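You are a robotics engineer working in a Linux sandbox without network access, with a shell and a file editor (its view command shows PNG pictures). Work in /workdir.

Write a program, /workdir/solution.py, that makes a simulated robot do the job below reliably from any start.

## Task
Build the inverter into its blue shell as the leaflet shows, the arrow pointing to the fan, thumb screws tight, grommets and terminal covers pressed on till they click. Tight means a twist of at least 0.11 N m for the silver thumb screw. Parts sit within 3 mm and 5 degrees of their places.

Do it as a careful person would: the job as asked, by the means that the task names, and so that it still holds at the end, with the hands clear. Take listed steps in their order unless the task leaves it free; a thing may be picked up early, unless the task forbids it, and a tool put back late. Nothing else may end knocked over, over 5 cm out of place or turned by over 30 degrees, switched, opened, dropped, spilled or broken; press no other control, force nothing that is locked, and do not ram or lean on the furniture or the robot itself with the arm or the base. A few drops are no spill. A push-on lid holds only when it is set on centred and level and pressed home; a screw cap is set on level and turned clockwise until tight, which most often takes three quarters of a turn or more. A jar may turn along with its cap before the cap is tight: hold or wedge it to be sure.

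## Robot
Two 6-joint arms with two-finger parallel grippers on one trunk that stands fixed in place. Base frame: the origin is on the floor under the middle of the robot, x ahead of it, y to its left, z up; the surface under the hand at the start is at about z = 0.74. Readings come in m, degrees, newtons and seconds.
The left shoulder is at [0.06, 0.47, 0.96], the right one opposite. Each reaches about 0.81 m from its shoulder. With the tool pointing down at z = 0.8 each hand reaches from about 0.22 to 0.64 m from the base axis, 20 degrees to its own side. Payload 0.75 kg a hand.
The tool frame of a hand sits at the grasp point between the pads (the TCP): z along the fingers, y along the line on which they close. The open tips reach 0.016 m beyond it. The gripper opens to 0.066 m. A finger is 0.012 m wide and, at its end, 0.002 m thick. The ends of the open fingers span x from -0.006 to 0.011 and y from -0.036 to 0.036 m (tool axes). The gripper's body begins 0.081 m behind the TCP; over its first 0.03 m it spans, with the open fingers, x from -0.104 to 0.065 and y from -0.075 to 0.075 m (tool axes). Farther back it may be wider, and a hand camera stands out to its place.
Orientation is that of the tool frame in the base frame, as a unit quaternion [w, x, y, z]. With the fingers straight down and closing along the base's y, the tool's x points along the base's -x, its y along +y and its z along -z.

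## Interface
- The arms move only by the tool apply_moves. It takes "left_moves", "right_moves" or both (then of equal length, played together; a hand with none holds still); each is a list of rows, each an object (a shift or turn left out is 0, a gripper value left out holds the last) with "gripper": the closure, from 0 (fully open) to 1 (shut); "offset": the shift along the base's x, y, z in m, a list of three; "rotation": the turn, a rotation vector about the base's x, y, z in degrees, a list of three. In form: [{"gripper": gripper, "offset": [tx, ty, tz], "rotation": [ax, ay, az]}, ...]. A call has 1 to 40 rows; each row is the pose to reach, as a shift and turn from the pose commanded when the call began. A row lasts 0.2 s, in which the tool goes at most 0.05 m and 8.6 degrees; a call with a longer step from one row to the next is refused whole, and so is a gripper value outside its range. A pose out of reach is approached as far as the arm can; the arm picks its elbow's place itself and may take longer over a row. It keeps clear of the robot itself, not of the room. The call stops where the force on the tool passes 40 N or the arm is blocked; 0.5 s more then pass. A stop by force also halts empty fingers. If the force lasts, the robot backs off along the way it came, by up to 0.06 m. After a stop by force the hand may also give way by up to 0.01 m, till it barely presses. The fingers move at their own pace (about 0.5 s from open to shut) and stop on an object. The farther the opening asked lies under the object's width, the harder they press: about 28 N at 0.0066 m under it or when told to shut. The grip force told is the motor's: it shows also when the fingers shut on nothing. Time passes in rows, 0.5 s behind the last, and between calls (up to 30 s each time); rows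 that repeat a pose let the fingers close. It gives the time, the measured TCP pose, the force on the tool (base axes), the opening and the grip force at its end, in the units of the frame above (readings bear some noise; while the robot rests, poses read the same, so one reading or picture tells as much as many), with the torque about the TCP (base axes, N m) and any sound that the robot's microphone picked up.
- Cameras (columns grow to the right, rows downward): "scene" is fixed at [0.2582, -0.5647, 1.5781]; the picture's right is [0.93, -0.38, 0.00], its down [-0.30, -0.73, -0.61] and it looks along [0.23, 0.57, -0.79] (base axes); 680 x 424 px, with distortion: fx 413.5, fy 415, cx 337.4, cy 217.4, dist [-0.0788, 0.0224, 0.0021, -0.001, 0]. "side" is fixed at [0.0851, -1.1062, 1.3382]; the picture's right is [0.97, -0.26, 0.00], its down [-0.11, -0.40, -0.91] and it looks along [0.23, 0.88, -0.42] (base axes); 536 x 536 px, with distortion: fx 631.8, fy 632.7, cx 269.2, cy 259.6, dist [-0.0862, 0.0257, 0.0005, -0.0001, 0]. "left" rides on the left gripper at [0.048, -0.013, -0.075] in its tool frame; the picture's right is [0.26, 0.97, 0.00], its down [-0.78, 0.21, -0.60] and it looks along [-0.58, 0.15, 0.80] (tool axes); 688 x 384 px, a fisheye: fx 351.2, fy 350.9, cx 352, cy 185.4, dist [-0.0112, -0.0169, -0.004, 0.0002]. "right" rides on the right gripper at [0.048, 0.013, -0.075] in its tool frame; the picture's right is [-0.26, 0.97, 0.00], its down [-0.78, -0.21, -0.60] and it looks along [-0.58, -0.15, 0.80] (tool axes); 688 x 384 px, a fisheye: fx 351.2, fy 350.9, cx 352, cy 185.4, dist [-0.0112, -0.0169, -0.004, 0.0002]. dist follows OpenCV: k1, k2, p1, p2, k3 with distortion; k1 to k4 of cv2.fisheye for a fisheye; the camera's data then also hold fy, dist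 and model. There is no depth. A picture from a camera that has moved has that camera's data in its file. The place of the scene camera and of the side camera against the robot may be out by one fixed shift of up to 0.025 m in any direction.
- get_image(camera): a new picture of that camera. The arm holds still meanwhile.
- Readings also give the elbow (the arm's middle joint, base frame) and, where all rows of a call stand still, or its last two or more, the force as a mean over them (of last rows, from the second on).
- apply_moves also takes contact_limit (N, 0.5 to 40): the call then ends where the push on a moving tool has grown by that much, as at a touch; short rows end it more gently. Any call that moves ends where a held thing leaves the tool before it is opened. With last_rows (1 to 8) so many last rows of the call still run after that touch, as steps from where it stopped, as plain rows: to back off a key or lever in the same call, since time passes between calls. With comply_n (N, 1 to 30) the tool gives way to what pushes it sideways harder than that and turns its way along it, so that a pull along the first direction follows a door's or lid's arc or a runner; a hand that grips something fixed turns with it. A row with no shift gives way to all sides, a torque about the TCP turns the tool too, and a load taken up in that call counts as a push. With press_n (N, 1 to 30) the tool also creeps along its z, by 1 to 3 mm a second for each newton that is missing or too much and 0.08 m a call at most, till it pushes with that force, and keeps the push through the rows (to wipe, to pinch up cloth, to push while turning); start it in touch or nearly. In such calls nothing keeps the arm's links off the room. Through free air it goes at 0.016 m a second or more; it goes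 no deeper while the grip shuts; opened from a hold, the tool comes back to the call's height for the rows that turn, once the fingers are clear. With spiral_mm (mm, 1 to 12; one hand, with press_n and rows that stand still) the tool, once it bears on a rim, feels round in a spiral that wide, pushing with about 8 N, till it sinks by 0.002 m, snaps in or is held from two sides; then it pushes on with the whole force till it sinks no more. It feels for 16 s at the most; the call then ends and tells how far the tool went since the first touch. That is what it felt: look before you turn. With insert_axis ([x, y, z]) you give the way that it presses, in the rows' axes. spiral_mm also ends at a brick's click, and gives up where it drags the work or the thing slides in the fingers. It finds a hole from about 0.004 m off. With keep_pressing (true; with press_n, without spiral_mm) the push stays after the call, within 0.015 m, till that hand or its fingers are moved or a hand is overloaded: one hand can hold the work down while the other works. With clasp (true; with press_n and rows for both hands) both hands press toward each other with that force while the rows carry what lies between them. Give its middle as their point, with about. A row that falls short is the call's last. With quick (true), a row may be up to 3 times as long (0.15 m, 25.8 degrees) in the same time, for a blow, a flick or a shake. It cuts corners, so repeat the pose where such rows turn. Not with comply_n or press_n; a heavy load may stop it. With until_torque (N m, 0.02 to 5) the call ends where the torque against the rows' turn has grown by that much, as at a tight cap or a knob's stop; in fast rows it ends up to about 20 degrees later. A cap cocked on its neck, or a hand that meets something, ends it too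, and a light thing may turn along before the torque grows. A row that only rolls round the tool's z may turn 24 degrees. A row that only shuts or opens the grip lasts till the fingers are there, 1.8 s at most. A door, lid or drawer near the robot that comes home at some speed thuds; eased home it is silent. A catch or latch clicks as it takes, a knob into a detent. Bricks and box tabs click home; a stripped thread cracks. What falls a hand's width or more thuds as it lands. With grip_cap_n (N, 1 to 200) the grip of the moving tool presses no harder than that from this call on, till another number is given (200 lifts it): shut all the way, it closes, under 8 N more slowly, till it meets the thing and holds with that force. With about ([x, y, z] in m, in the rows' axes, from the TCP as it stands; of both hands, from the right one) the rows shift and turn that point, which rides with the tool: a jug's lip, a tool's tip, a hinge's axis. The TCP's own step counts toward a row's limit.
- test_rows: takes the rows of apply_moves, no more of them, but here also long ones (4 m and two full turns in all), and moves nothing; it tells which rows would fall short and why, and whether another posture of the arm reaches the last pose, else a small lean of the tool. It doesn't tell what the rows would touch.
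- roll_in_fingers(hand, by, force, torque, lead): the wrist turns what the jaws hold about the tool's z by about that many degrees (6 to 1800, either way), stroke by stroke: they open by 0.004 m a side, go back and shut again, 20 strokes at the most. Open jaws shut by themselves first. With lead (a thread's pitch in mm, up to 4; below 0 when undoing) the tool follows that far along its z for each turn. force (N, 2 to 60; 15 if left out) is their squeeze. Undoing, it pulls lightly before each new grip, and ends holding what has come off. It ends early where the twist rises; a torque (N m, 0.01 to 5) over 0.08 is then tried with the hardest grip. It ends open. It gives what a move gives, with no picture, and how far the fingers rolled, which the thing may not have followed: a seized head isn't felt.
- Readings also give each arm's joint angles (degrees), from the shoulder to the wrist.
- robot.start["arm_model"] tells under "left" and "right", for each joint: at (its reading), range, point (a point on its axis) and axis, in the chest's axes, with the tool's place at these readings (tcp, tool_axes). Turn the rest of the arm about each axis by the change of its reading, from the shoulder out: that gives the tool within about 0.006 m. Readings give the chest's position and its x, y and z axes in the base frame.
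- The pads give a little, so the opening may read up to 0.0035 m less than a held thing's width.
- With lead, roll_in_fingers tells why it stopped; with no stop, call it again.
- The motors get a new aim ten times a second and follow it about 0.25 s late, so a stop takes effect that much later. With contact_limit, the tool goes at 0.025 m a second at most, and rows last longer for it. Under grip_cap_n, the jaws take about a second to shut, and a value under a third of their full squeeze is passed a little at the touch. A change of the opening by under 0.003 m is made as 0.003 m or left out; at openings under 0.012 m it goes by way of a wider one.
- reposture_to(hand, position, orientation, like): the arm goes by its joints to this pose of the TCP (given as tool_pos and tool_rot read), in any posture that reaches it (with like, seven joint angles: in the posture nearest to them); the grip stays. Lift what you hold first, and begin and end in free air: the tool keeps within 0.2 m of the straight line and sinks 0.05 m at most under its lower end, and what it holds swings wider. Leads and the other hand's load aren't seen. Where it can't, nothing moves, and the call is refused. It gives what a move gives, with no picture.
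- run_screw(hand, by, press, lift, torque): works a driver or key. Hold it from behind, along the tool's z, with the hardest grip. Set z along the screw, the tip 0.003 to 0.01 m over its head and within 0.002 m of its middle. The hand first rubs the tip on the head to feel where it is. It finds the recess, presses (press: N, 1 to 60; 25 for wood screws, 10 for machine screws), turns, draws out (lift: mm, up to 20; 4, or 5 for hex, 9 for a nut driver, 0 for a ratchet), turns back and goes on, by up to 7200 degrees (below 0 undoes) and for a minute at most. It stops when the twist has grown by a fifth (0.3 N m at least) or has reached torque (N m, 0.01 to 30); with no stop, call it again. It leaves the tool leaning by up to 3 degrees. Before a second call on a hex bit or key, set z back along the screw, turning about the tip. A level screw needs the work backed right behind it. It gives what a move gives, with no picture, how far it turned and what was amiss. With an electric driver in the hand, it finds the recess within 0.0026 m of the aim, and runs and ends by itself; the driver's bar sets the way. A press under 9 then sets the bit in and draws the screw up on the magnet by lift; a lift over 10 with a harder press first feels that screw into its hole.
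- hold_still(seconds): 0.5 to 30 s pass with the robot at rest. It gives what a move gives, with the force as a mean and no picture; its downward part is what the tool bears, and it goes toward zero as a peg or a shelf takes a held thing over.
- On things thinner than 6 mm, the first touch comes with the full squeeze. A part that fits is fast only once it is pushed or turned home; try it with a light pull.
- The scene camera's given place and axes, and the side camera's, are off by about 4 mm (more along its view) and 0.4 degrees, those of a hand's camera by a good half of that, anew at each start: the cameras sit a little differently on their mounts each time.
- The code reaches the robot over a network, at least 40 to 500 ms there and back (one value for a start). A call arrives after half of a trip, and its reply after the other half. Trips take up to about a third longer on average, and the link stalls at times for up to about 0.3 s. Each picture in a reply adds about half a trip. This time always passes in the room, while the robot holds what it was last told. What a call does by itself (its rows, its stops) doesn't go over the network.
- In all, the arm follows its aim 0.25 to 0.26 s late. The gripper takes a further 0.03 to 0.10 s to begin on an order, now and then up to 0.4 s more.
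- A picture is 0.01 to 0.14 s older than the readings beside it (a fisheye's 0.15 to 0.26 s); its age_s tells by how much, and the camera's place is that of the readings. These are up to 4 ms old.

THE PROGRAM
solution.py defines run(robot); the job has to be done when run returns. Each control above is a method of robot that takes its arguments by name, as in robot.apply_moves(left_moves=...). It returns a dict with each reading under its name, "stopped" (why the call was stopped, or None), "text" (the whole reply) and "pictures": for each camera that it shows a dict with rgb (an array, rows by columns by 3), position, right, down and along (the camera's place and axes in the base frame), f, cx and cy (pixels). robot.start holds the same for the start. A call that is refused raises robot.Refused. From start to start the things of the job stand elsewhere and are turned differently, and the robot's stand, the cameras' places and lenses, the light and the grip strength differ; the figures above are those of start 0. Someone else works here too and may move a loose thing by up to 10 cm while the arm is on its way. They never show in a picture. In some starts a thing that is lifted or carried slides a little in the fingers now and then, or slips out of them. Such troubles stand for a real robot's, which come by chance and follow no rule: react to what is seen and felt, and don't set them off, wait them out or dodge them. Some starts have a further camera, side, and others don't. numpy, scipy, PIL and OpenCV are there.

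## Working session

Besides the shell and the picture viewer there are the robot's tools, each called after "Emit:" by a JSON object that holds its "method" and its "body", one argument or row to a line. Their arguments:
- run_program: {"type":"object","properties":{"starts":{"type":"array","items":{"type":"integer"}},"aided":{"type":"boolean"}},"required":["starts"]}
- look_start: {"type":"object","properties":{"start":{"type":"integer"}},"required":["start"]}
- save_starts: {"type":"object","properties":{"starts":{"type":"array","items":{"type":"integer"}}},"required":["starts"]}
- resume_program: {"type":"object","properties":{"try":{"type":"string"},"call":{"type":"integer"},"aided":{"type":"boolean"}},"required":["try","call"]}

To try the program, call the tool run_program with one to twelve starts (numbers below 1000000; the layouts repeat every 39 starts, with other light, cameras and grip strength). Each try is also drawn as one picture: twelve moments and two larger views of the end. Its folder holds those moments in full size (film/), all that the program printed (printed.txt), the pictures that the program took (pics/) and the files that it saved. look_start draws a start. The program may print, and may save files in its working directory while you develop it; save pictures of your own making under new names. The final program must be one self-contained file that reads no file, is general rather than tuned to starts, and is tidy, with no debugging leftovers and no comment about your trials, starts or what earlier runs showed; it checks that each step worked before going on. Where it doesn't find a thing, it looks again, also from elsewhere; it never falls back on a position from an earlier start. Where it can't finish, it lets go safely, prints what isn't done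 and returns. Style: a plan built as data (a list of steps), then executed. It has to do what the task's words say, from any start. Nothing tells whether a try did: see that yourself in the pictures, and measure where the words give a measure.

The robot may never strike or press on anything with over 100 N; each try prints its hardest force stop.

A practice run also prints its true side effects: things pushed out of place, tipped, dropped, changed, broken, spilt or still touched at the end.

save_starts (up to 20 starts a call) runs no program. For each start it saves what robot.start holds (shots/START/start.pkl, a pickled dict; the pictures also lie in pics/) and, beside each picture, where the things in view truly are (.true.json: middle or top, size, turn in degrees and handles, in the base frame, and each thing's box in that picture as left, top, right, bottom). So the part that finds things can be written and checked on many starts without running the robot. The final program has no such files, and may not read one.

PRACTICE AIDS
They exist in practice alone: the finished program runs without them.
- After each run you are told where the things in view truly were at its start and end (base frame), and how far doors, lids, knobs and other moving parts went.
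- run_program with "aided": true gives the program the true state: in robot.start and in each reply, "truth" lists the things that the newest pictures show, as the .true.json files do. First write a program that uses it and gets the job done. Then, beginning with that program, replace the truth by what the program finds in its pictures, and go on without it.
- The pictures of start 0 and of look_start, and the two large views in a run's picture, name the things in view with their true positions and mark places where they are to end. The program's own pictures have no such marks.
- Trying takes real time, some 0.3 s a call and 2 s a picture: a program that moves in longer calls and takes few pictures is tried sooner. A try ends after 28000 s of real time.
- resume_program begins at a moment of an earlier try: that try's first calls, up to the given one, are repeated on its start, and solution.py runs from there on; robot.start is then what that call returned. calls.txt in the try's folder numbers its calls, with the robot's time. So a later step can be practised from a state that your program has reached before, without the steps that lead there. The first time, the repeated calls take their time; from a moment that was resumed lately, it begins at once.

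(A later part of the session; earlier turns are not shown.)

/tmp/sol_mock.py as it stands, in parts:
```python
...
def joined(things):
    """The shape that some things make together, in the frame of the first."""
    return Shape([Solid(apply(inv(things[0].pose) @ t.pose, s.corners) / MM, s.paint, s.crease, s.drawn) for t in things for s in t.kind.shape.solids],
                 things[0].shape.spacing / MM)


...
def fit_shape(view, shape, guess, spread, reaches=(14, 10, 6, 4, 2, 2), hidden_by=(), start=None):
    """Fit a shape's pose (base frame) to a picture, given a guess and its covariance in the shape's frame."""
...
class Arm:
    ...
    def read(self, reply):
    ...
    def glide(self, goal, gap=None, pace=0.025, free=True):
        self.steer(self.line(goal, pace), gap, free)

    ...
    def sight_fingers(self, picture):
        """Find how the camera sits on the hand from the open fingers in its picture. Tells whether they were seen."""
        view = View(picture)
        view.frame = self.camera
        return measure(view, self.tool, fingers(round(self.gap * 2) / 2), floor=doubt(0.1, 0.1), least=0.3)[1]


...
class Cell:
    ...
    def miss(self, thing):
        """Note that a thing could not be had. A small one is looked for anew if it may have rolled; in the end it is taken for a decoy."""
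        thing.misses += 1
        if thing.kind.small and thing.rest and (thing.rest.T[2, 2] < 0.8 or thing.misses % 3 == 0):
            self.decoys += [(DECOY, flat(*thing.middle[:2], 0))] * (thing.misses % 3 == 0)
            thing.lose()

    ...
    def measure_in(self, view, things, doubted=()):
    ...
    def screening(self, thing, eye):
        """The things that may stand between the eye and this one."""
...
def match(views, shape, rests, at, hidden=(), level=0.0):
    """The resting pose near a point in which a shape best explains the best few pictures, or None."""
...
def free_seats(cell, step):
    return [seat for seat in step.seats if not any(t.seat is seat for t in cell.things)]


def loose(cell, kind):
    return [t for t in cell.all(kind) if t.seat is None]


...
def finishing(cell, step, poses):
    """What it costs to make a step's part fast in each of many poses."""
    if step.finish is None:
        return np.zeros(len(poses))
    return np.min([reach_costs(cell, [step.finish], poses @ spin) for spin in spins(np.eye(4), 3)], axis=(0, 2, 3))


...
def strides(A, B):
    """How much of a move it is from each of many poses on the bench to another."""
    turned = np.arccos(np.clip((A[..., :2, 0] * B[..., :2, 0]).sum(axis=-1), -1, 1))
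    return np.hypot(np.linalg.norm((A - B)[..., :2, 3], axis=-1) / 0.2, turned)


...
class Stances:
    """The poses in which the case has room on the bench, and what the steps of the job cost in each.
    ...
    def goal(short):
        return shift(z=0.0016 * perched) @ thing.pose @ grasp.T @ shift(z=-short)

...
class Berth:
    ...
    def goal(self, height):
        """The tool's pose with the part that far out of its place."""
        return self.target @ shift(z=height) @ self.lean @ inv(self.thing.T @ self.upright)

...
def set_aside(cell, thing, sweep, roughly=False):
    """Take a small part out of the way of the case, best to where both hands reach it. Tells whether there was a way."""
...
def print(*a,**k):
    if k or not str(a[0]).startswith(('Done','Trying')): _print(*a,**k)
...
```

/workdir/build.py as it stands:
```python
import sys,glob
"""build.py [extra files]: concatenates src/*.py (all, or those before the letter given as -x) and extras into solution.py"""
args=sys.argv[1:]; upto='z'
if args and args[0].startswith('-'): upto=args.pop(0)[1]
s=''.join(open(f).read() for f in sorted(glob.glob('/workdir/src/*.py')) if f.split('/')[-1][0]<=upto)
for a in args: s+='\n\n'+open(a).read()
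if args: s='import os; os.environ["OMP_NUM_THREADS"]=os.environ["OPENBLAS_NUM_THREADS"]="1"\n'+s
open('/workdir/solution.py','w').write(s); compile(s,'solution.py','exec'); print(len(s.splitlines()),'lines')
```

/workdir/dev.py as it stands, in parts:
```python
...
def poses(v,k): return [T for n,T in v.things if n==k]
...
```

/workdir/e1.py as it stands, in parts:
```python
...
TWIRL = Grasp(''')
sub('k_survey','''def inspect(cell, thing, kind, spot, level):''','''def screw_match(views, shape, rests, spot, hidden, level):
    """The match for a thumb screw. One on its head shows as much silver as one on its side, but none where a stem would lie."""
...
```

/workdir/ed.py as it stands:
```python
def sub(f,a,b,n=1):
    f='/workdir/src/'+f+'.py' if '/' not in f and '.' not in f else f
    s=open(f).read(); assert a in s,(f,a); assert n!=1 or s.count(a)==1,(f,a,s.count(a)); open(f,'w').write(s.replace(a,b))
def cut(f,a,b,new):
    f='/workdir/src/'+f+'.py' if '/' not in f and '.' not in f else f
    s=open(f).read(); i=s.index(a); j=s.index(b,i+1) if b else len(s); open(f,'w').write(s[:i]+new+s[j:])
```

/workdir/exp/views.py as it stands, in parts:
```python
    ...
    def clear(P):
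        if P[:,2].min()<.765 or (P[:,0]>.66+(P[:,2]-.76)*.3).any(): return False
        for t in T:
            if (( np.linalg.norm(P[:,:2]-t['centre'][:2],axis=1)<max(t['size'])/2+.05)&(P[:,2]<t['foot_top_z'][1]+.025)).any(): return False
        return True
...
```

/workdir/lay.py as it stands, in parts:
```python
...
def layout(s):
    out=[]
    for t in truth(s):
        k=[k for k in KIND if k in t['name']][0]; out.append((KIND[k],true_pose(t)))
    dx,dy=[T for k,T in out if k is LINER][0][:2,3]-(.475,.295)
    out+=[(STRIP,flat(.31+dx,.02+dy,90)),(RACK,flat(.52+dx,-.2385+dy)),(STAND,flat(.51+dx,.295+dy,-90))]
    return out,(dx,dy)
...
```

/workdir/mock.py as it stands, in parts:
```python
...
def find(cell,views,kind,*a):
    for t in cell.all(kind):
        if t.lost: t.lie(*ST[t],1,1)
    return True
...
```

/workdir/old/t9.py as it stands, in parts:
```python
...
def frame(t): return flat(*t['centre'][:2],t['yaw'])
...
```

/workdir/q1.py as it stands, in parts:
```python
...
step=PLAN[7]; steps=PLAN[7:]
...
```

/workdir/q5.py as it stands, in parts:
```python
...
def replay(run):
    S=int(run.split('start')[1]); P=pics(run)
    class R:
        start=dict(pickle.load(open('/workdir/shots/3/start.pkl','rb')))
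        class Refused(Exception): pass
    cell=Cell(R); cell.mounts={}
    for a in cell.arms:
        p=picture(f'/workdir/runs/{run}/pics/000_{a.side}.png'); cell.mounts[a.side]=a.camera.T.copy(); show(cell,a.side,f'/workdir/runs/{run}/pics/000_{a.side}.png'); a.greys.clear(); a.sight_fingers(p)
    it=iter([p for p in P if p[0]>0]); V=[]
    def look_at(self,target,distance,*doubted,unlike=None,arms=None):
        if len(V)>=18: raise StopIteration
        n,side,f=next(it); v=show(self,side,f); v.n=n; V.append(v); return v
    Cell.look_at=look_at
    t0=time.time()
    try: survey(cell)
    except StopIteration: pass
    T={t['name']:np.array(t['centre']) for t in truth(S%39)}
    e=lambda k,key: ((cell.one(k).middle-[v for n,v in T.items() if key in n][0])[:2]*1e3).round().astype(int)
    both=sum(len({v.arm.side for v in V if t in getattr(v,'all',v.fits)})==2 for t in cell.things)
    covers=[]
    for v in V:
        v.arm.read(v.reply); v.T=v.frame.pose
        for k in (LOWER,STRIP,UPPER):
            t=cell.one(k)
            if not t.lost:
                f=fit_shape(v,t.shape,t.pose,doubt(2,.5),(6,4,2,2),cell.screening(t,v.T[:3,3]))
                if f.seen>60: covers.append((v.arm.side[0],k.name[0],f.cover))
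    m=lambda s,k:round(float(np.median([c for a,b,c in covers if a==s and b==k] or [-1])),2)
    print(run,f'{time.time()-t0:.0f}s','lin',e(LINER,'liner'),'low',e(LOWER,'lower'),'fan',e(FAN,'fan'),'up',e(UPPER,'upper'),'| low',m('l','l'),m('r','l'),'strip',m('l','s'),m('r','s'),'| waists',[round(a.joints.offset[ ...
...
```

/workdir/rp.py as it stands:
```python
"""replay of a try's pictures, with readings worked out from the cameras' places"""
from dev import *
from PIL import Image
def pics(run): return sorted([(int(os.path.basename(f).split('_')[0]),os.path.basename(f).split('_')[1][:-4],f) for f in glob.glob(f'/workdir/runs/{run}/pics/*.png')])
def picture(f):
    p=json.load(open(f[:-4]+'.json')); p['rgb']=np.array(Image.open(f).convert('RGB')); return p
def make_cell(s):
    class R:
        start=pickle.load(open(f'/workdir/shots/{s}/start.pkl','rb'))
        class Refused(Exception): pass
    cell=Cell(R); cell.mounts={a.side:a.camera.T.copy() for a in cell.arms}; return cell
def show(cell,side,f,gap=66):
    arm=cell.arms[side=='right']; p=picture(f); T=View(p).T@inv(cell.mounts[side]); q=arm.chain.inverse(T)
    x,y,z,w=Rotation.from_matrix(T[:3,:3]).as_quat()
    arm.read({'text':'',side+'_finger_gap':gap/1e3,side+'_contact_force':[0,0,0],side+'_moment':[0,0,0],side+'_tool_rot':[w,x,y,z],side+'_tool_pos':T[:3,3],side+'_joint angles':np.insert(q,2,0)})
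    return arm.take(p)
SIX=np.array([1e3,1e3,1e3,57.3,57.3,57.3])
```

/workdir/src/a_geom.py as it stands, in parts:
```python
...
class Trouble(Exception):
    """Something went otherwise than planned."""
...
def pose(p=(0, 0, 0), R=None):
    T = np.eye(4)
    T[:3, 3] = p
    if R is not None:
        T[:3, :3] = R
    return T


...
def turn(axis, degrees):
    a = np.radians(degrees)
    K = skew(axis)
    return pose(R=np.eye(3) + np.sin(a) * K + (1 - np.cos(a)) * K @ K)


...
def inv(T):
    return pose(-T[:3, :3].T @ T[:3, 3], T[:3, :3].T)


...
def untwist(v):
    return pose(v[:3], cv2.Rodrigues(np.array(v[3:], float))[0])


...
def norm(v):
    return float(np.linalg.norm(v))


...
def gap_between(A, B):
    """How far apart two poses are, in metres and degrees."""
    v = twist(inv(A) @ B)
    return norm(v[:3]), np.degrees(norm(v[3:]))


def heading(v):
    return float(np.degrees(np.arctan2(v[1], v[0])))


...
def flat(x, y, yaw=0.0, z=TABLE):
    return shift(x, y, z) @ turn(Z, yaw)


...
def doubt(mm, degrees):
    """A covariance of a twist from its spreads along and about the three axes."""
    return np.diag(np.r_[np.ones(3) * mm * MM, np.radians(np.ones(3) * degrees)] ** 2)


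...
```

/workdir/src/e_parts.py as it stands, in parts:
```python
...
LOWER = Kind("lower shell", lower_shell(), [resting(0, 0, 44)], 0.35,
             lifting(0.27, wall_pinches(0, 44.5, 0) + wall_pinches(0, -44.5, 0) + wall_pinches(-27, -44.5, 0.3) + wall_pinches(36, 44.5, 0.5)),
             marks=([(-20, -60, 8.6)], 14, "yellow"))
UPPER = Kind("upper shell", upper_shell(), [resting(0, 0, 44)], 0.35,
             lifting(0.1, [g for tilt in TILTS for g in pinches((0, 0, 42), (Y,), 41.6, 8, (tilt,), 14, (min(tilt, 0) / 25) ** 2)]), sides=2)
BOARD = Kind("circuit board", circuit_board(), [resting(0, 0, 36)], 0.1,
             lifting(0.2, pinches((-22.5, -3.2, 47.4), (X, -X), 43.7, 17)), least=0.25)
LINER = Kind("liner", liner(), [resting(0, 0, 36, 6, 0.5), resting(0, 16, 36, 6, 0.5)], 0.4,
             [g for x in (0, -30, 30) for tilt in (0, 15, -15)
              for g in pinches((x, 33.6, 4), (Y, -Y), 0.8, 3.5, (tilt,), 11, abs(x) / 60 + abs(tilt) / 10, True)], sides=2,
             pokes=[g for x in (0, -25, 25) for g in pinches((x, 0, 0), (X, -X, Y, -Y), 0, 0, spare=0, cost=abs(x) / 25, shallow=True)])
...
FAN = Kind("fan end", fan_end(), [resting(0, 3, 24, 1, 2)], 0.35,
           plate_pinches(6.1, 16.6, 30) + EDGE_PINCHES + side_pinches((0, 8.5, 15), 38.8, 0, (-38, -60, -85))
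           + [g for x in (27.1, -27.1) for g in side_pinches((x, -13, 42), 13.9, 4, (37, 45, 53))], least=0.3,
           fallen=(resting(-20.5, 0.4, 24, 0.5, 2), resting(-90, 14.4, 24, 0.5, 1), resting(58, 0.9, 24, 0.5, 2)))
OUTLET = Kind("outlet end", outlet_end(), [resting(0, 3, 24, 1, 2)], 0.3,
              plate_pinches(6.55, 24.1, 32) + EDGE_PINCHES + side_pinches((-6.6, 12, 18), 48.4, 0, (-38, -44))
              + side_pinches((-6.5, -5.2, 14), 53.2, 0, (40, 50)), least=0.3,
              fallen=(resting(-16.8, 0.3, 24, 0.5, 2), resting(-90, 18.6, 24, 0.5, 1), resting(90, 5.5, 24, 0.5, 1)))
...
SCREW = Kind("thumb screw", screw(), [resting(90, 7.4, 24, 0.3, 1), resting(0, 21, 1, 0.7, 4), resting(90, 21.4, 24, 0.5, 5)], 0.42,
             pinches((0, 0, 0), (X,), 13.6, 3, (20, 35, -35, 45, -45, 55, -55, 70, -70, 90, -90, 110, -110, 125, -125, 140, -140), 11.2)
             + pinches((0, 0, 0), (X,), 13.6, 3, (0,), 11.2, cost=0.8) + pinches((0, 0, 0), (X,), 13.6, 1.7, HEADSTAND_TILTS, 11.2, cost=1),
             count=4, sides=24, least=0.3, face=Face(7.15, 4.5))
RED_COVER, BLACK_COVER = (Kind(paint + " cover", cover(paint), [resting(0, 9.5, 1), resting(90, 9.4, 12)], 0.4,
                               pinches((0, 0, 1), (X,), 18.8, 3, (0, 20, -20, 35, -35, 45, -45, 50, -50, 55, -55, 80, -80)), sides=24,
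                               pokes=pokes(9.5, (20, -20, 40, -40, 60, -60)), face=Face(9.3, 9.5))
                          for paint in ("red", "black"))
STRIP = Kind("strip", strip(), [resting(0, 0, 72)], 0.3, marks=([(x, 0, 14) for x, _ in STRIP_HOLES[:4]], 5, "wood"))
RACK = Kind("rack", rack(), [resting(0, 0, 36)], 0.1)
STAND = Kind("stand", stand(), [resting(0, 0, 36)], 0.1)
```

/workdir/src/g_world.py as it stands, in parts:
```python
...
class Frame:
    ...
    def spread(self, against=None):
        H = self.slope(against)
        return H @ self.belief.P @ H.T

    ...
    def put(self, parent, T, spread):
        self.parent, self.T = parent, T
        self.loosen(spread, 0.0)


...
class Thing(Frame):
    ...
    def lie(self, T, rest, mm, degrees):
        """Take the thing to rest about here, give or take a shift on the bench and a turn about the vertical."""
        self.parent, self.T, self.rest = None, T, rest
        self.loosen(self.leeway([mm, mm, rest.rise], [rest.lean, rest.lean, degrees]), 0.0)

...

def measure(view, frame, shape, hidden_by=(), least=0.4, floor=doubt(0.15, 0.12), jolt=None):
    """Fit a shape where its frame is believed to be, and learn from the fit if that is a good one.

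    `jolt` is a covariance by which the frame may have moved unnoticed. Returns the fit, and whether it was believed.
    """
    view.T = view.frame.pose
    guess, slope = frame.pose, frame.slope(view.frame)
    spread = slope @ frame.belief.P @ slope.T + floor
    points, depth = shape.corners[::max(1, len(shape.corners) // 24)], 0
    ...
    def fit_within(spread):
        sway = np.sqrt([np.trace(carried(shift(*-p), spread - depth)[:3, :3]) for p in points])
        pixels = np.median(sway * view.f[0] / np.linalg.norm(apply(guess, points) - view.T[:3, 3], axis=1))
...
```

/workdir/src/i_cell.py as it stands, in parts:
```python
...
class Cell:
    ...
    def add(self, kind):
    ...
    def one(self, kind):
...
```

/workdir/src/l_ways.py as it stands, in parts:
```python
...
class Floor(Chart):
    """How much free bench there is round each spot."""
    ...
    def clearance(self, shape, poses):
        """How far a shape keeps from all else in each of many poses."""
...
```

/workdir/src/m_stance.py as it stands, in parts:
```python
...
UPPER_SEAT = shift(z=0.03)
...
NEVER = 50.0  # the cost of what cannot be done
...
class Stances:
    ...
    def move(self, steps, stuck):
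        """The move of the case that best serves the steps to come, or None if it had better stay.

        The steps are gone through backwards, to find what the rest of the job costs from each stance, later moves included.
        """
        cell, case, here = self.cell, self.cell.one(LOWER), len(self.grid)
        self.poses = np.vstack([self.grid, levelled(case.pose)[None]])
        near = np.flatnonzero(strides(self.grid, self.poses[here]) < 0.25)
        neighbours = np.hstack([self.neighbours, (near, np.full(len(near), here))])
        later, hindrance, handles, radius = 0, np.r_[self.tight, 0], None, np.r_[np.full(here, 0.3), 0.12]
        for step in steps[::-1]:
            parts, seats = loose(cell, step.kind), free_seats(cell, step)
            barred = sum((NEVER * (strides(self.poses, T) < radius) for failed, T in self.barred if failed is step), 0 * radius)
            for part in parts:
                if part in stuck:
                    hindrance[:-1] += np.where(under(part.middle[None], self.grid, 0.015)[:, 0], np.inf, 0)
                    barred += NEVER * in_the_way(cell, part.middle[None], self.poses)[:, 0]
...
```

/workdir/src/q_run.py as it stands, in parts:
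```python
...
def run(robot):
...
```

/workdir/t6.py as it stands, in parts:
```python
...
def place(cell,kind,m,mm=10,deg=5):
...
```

```bash
cd /workdir && python - <<'E'
from ed import sub,cut
sub('g_world','''def measure(view, frame, shape, hidden_by=(), least=0.4, floor=doubt(0.15, 0.12), jolt=None):
    """Fit a shape where its frame is believed to be, and learn from the fit if that is a good one.

    `jolt` is a covariance by which the frame may have moved unnoticed. Returns the fit, and whether it was believed.
''','''def measure(view, frame, shape, hidden_by=(), least=0.4, floor=doubt(0.15, 0.12), jolt=None, wary=False):
    """Fit a shape where its frame is believed to be, and learn from the fit if that is a good one.

    `jolt` is a covariance by which the frame may have moved unnoticed. A `wary` fit, which might else settle on the wrong edges,
    is also begun from all round. Returns the fit, and whether it was believed.
''')
sub('g_world','''    fit = fit_within(spread)
    if jolt''','''    fit = fit_within(spread)
    if wary and fit.cover < least and fit.seen > 60 and np.trace(spread[:2, :2]) > 0.004 ** 2:
        steps = spread[:, :2] @ np.linalg.inv(np.linalg.cholesky(spread[:2, :2])).T
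        starts = [guess @ untwist(steps @ way) for way in itertools.product((-1.4, 0, 1.4), repeat=2)]
        fit = max((fit_shape(view, shape, guess, spread, hidden_by=hidden_by, start=T) for T in starts), key=lambda fit: fit.cover * fit.seen)
    if jolt''')
sub('i_cell','def measure_in(self, view, things, doubted=()):','def measure_in(self, view, things, doubted=(), wary=False):')
sub('i_cell','least = thing.kind.least + (0.15','least = 0.7 if wary else thing.kind.least + (0.15')
sub('i_cell','measure(view, thing, *aspect, jolt=jolt)','measure(view, thing, *aspect, jolt=jolt, wary=wary)')
sub('k_survey','''    """Measure things in earlier pictures, which also tells better where those were taken from."""
    present = [arm.reply for arm in cell.arms]
    for view in views:
        view.arm.read(view.reply)
        cell.measure_in(view, things)
''','''    """Measure things in earlier pictures, which also tells better where those were taken from.

    A wrong fit would set the arms at odds for good. So the clear fits come first, and narrow down the search for the others.
    """
    present = [arm.reply for arm in cell.arms]
    for wary, view in itertools.product((True, False), views):
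        done = {} if wary else view.fits
        view.arm.read(view.reply)
        cell.measure_in(view, [thing for thing in things if thing not in done], wary=wary)
        view.fits.update(done)
''')
E
cat > q6.py <<'E'
"""revisit alone, with chance offsets: q6.py old|new runs"""
import sys,glob
from rp import *
from lay import layout
if sys.argv[1]=='old':
    import dev
    for f,names in (('g_world',['measure']),('k_survey',['revisit'])):
        s=open(f'/tmp/oldsrc/src/{f}.py').read(); a=s.index(f'def {names[0]}('); b=s.find('\n\n\n',a); exec(s[a:b if b>0 else None].replace('jolt=None):','jolt=None,wary=0):'),vars(dev))
    revisit=dev.revisit
def trial(run,seed):
    rng=np.random.default_rng(seed*1000+int(run[-3:])); S=int(run.split('start')[1]); P=[p for p in pics(run) if p[0]>0][:18]
    cell=make_cell(S if S==6011 and seed<2 else int(rng.integers(39))); extra={}
    for a in cell.arms:
        f=f'/workdir/runs/{run}/pics/000_{a.side}.png'; show(cell,a.side,f); a.greys.clear(); a.sight_fingers(picture(f))
        a.joints.offset+=rng.normal(size=6)*(.7,.2,.3,1,.5,1)*(seed>0)
    V=[show(cell,side,f) for n,side,f in P]; L=layout(S%39)[0]; t0=time.time()
    for kinds in ((LOWER,UPPER,LINER),(BOARD,FAN,OUTLET,RACK,STAND,STRIP)):
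        ts=[cell.add(k) for k in kinds]
        for t in ts: t.lie(pose((*rng.normal(size=2)*.006,0))@[T for k,T in L if k is t.kind][0]@turn(Z,rng.normal()*2),t.kind.rests[0],10,5)
        revisit(cell,V,ts)
    dt=time.time()-t0; miss=[t.name for t in cell.things if not any(t in v.fits for v in V)]; covers=[]
    for v in V:
        v.arm.read(v.reply); v.T=v.frame.pose; t=cell.one(LOWER)
        if norm(v.T[:3,3]-t.middle)<.36:
            f=fit_shape(v,t.shape,t.pose,doubt(2,.5),(6,4,2,2),cell.screening(t,v.T[:3,3]))
            if f.seen>60: covers.append((v.arm.side[0],f.cover))
    m=min(float(np.median([c for a,c in covers if a==s] or [1])) for s in 'lr')
    return f"{m:.2f}/{sum(a.joints.offset[0] for a in cell.arms):+.1f}{'!!' if m<.6 else ''}{miss or ''}",dt
for r in sys.argv[2:]:
    R=[trial(r,k) for k in range(3)]; print(r,*[x[0] for x in R],f'{R[0][1]:.0f}s',flush=True)
E
R=$(ls runs | grep 061_); time (timeout 400 python q6.py old $R > /tmp/o.txt 2>&1 & timeout 400 python q6.py new $R > /tmp/n.txt 2>&1; wait); cat /tmp/o.txt; echo; cat /tmp/n.txt
```

```text
061_start6000 0.86/+0.1['lower shell', 'upper shell', 'liner'] 0.86/+0.2['lower shell', 'upper shell', 'liner'] 0.86/-0.1['lower shell', 'upper shell', 'liner'] 3s
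061_start6001 0.86/-0.3['lower shell', 'upper shell', 'liner'] 0.86/-0.7['lower shell', 'upper shell', 'liner'] 0.86/-0.4['lower shell', 'upper shell', 'liner'] 3s
061_start6002 0.84/-0.4['lower shell', 'upper shell', 'liner'] 0.84/-0.3['lower shell', 'upper shell', 'liner'] 0.84/-0.4['lower shell', 'upper shell', 'liner'] 3s
061_start6003 0.84/+1.7['lower shell', 'upper shell', 'liner'] 0.84/+1.9['lower shell', 'upper shell', 'liner'] 0.84/+1.7['lower shell', 'upper shell', 'liner'] 3s
061_start6004 0.73/-0.3['lower shell', 'upper shell', 'liner'] 0.73/-0.4['lower shell', 'upper shell', 'liner'] 0.74/-0.4['lower shell', 'upper shell', 'liner'] 3s
061_start6005 0.80/-0.4['lower shell', 'upper shell', 'liner'] 0.80/-0.3['lower shell', 'upper shell', 'liner'] 0.80/-0.3['lower shell', 'upper shell', 'liner'] 3s
061_start6006 0.86/+0.4['lower shell', 'upper shell', 'liner'] 0.85/+0.1['lower shell', 'upper shell', 'liner'] 0.85/+0.1['lower shell', 'upper shell', 'liner'] 3s
061_start6007 0.80/-0.1['lower shell', 'upper shell', 'liner'] 0.80/-0.2['lower shell', 'upper shell', 'liner'] 0.80/+0.1['lower shell', 'upper shell', 'liner'] 3s
061_start6008 0.83/+0.5['lower shell', 'upper shell', 'liner'] 0.83/+0.6['lower shell', 'upper shell', 'liner'] 0.84/+0.3['lower shell', 'upper shell', 'liner'] 3s
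061_start6009 0.83/+0.2['lower shell', 'upper shell', 'liner'] 0.84/+0.0['lower shell', 'upper shell', 'liner'] 0.84/-0.1['lower shell', 'upper shell', 'liner'] 3s
061_start6010 0.86/+1.2['lower shell', 'upper shell', 'liner'] 0.87/+0.2['lower shell', 'upper shell', 'liner'] 0.86/+0.8['lower shell', 'upper shell', 'liner'] 3s
061_start6011 0.23/+0.1!!['lower shell', 'upper shell', 'liner'] 0.90/-0.8['lower shell', 'upper shell', 'liner'] 0.90/-1.4['lower shell', 'upper shell', 'liner'] 3s

061_start6000 0.86/+0.1['lower shell', 'upper shell', 'liner'] 0.87/+0.2['lower shell', 'upper shell', 'liner'] 0.86/-0.1['lower shell', 'upper shell', 'liner'] 7s
061_start6001 0.86/-0.3['lower shell', 'upper shell', 'liner'] 0.86/-0.7['lower shell', 'upper shell', 'liner'] 0.86/-0.4['lower shell', 'upper shell', 'liner'] 4s
061_start6002 0.84/-0.5['lower shell', 'upper shell', 'liner'] 0.84/-0.3['lower shell', 'upper shell', 'liner'] 0.84/-0.5['lower shell', 'upper shell', 'liner'] 7s
061_start6003 0.83/+1.8['lower shell', 'upper shell', 'liner'] 0.84/+1.9['lower shell', 'upper shell', 'liner'] 0.84/+1.7['lower shell', 'upper shell', 'liner'] 6s
061_start6004 0.73/-0.3['lower shell', 'upper shell', 'liner'] 0.73/-0.4['lower shell', 'upper shell', 'liner'] 0.73/-0.4['lower shell', 'upper shell', 'liner'] 5s
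061_start6005 0.81/-0.4['lower shell', 'upper shell', 'liner'] 0.80/-0.3['lower shell', 'upper shell', 'liner'] 0.80/-0.2['lower shell', 'upper shell', 'liner'] 6s
061_start6006 0.85/+0.4['lower shell', 'upper shell', 'liner'] 0.85/+0.1['lower shell', 'upper shell', 'liner'] 0.85/+0.1['lower shell', 'upper shell', 'liner'] 8s
061_start6007 0.80/-0.1['lower shell', 'upper shell', 'liner'] 0.80/-0.2['lower shell', 'upper shell', 'liner'] 0.80/+0.1['lower shell', 'upper shell', 'liner'] 6s
061_start6008 0.84/+0.5['lower shell', 'upper shell', 'liner'] 0.83/+0.6['lower shell', 'upper shell', 'liner'] 0.84/+0.4['lower shell', 'upper shell', 'liner'] 6s
061_start6009 0.84/+0.1['lower shell', 'upper shell', 'liner'] 0.84/-0.0['lower shell', 'upper shell', 'liner'] 0.84/-0.2['lower shell', 'upper shell', 'liner'] 7s
061_start6010 0.86/+1.1['lower shell', 'upper shell', 'liner'] 0.87/+0.2['lower shell', 'upper shell', 'liner'] 0.86/+0.5['lower shell', 'upper shell', 'liner'] 7s
061_start6011 0.89/-1.0['lower shell', 'upper shell', 'liner'] 0.90/-0.8['lower shell', 'upper shell', 'liner'] 0.90/-1.4['lower shell', 'upper shell', 'liner'] 5s
real	4m42.556s
user	7m10.589s
sys	0m12.003s
```

```bash
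cd /workdir && python - <<'E'
from ed import sub,cut
sub('m_stance','''        later, hindrance, handles, radius = 0, np.r_[self.tight, 0], None, np.r_[np.full(here, 0.3), 0.12]
''','''        later, hindrance, handles = 0, np.r_[self.tight, 0], None
''')
sub('m_stance','''            barred = sum((NEVER * (strides(self.poses, T) < radius) for failed, T in self.barred if failed is step), 0 * radius)
''','''            barred = self.bars(step)
''')
sub('m_stance','''    def move(self, steps, stuck):
''','''    def bars(self, step):
        """What it costs to try a step again near where it has failed. A small move is still better than none."""
        apart = np.reshape([strides(self.poses, T) for failed, T in self.barred if failed is step], (-1, len(self.poses)))
        costs = NEVER * np.minimum(0.3 * (apart < 0.3).any(axis=0) + 0.1 * (apart < 0.12).sum(axis=0), 0.7)
        costs[-1] = NEVER * (apart[:, -1] < 0.12).any()
        return costs

    def move(self, steps, stuck):
''')
sub('n_skill','''    parts, host, case = loose(cell, step.kind), cell.one(step.host), cell.one(LOWER)
    for _ in range(8):''','''    parts, host, case, freed = loose(cell, step.kind), cell.one(step.host), cell.one(LOWER), False
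    for _ in range(8):''')
sub('n_skill','''            if not (step.kind.small and any(set_aside(cell, part, case.pose[None], True) for part in parts)):
                break
''','''            if step.kind.small and any(set_aside(cell, part, case.pose[None], True) for part in parts):
                freed = True
            elif freed:
                raise Trouble("the case does not stand right for the %s" % step.kind.name)
            else:
                break
''')
sub('n_skill','''        if max(np.divide(gap_between(planned, goal(0)), (0.012, 14))) > 1:
            cell.miss(thing)''','''        if max(np.divide(gap_between(planned, goal(0)), (0.025 if thing.kind is LOWER and short else 0.012, 14))) > 1:
            cell.miss(thing)''')
sub('n_skill','''        arm.glide(goal(short), pace=pace, free=short > 0)
    near =''','''        planned = goal(0) if thing.kind is LOWER else planned
        arm.glide(goal(short), pace=pace, free=short > 0)
    near =''')
sub('p_plan','troubles > 8 + 2 * len(step.seats)','troubles > 12 + 2 * len(step.seats)')
E
cat > q2.py <<'E'
exec(open('q1.py').read().split("print('rest'")[0])
last.lie(flat(.36,.379,-176)@SCREW.rests[0].T,SCREW.rests[0],1,1)
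cell.one(BLACK_COVER).lie(flat(.562,-.242,0)@RED_COVER.rests[0].T,RED_COVER.rests[0],1,1)
st=Stances(cell); seat=free_seats(cell,step)[0]
def show(m): return None if m is None else (round(float(m.cost),1),m.leg.arm.side,[(float(T[0,3].round(3)),float(T[1,3].round(3)),round(heading(T[:3,0]))) for T in m.sweep[[0,-1]]],'fin',finishing(cell,step,(m.leg.place@seat)[None]).round(1))
print('no bar',show(st.move(steps,[])))
st.barred.append((step,flat(.45,-.02,60))); print('old bar',show(st.move(steps,[])))
for k in range(6):
    st.barred.append((step,case.pose)); print(k,show(st.move(steps,[])))
st.barred.clear()
for T in (flat(.45,.02,75),flat(.449,.016,72),flat(.454,.018,72),flat(.45,-.02,60)):
    case.lie(T,LOWER.rests[0],1,1); print(T[:2,3],finishing(cell,step,(T@seat)[None]).round(1),show(st.move(steps,[])))
E
python q2.py
```

```text
no bar (17.0, 'right', [(0.449, 0.001, 72), (0.45, 0.02, 75)], 'fin', array([4.6]))
old bar (17.0, 'right', [(0.449, 0.001, 72), (0.45, 0.02, 75)], 'fin', array([4.6]))
0 (37.0, 'right', [(0.449, 0.001, 72), (0.45, 0.02, 75)], 'fin', array([4.6]))
1 (42.0, 'right', [(0.449, 0.001, 72), (0.45, 0.02, 75)], 'fin', array([4.6]))
2 (47.0, 'right', [(0.449, 0.001, 72), (0.45, 0.02, 75)], 'fin', array([4.6]))
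3 (52.0, 'right', [(0.449, 0.001, 72), (0.45, 0.02, 75)], 'fin', array([4.6]))
4 (52.0, 'right', [(0.449, 0.001, 72), (0.45, 0.02, 75)], 'fin', array([4.6]))
5 (52.0, 'right', [(0.449, 0.001, 72), (0.45, 0.02, 75)], 'fin', array([4.6]))
[0.45 0.02] [4.6] None
[0.45 0.02] [13.5] (16.9, 'left', [(0.449, 0.016, 72), (0.45, 0.02, 75)], 'fin', array([4.6]))
[0.45 0.02] [15.5] (17.0, 'left', [(0.454, 0.018, 72), (0.45, 0.02, 75)], 'fin', array([4.6]))
[ 0.45 -0.02] [inf] NoneTraceback (most recent call last):
  File "<stdin>", line 37, in <module>
  File "/workdir/ed.py", line 3, in sub
    s=open(f).read(); assert a in s,(f,a); assert n!=1 or s.count(a)==1,(f,a,s.count(a)); open(f,'w').write(s.replace(a,b))
                             ^^^^^^
AssertionError: ('/workdir/src/p_plan.py', 'troubles > 8 + 2 * len(step.seats)')
```

```bash
cd /workdir && python - <<'E'
from ed import sub
sub('q_run','troubles > 8 + 2 * len(step.seats)','troubles > 12 + 2 * len(step.seats)')
E
cat >> q2.py <<'E'
print('near',(strides(st.grid,case.pose)<.25).sum(),'clear',Floor([(t.shape,t.pose) for t in cell.things if not t.kind.grasps]).clearance(LOWER.shape,case.pose[None]))
for T in (flat(.44,-.02,60),flat(.45,0,60),flat(.43,-.02,55),flat(.45,-.02,65)):
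    case.lie(T,LOWER.rests[0],1,1); print(T[:2,3],(strides(st.grid,case.pose)<.25).sum(),finishing(cell,step,(T@seat)[None]).round(1),show(st.move(steps,[])))
E
python q2.py | tail -5; cat > q7.py <<'E'
from rp import *
cell=make_cell(3); case=cell.add(LOWER); case.lie(flat(.449,.001,72),LOWER.rests[0],1,1); up=cell.add(UPPER); up.put(case,UPPER_SEAT,doubt(0,0)); shape=joined([case,up])
for n,side,f in pics('061_start6004'):
    if n in (1562,1584):
        v=show(cell,side,f); m=match([v],shape,[case.rest._replace(T=turn(Z,a),turns=1) for a in range(45,100,4)],case.middle); print(n,m.T[:2,3],heading(m.T[:3,0]),m.score)
E
python q7.py
```

```text
near 0 clear [0.]
[ 0.44 -0.02] 0 [inf] None
[0.45 0.  ] 1 [inf] None
[ 0.43 -0.02] 0 [inf] None
[ 0.45 -0.02] 1 [inf] None
1562 [0.45 0.03] 61.0 0.87841314
1584 [0.44 0.  ] 73.0 0.79654723
```

```bash
cd /workdir && python - <<'E'
from ed import sub
sub('m_stance','''        near = np.flatnonzero(strides(self.grid, self.poses[here]) < 0.25)
''','''        away = strides(self.grid, self.poses[here])
        near = np.flatnonzero(away < np.clip(away.min() + 0.05, 0.25, 0.45))
''')
s=open('mock.py').read()
E
python build.py && (MD=/tmp/ma timeout 200 python mock.py 37 0.002 2>&1 | tail -22 > /tmp/a.txt & (python q5.py 061_start6011 061_start6004; python q4.py 6011 2>&1 | grep -A10 "^l \[" | cut -c1-200) > /tmp/b.txt 2>&1; wait); cut -c1-170 /tmp/a.txt; cat /tmp/b.txt; diff -r old/src_061 src | grep -c '^[<>]'
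```

```text
3314 lines
Done: press the grommets into the flanges
Done: lay the liner in the lower shell
Done: set the circuit board on the liner
Done: lay the thermal pad on the heat sink
Done: slide the fan end in at the arrow's head
Done: slide the outlet end in
Trying again to put the upper shell on: the left hand was stopped by chance.
Done: put the upper shell on
Done: screw the thumb screws tight
Done: press the red cover on
Done: press the black cover on
mock 37: robot 1947 s, real 61 s
061_start6011 24s lin [ 5 -7] low [ 0 -6] fan [-5 -6] up [-6 -7] | low 0.9 0.88 strip 0.97 0.81 | waists [0.7, -1.7] []
061_start6004 25s lin [ 4 -7] low [ 3 -6] fan [ 1 -5] up [ 0 -4] | low 0.87 0.75 strip 0.97 0.98 | waists [-0.1, -0.3] []
78
```

```bash
cd /workdir && cp -r src old/src_062 && cp solution.py old/final_062.py && md5sum solution.py && grep -c "import pickle" solution.py
```

```text
08405c957e15565c1b108c7c8673a5fb  solution.py
0
```

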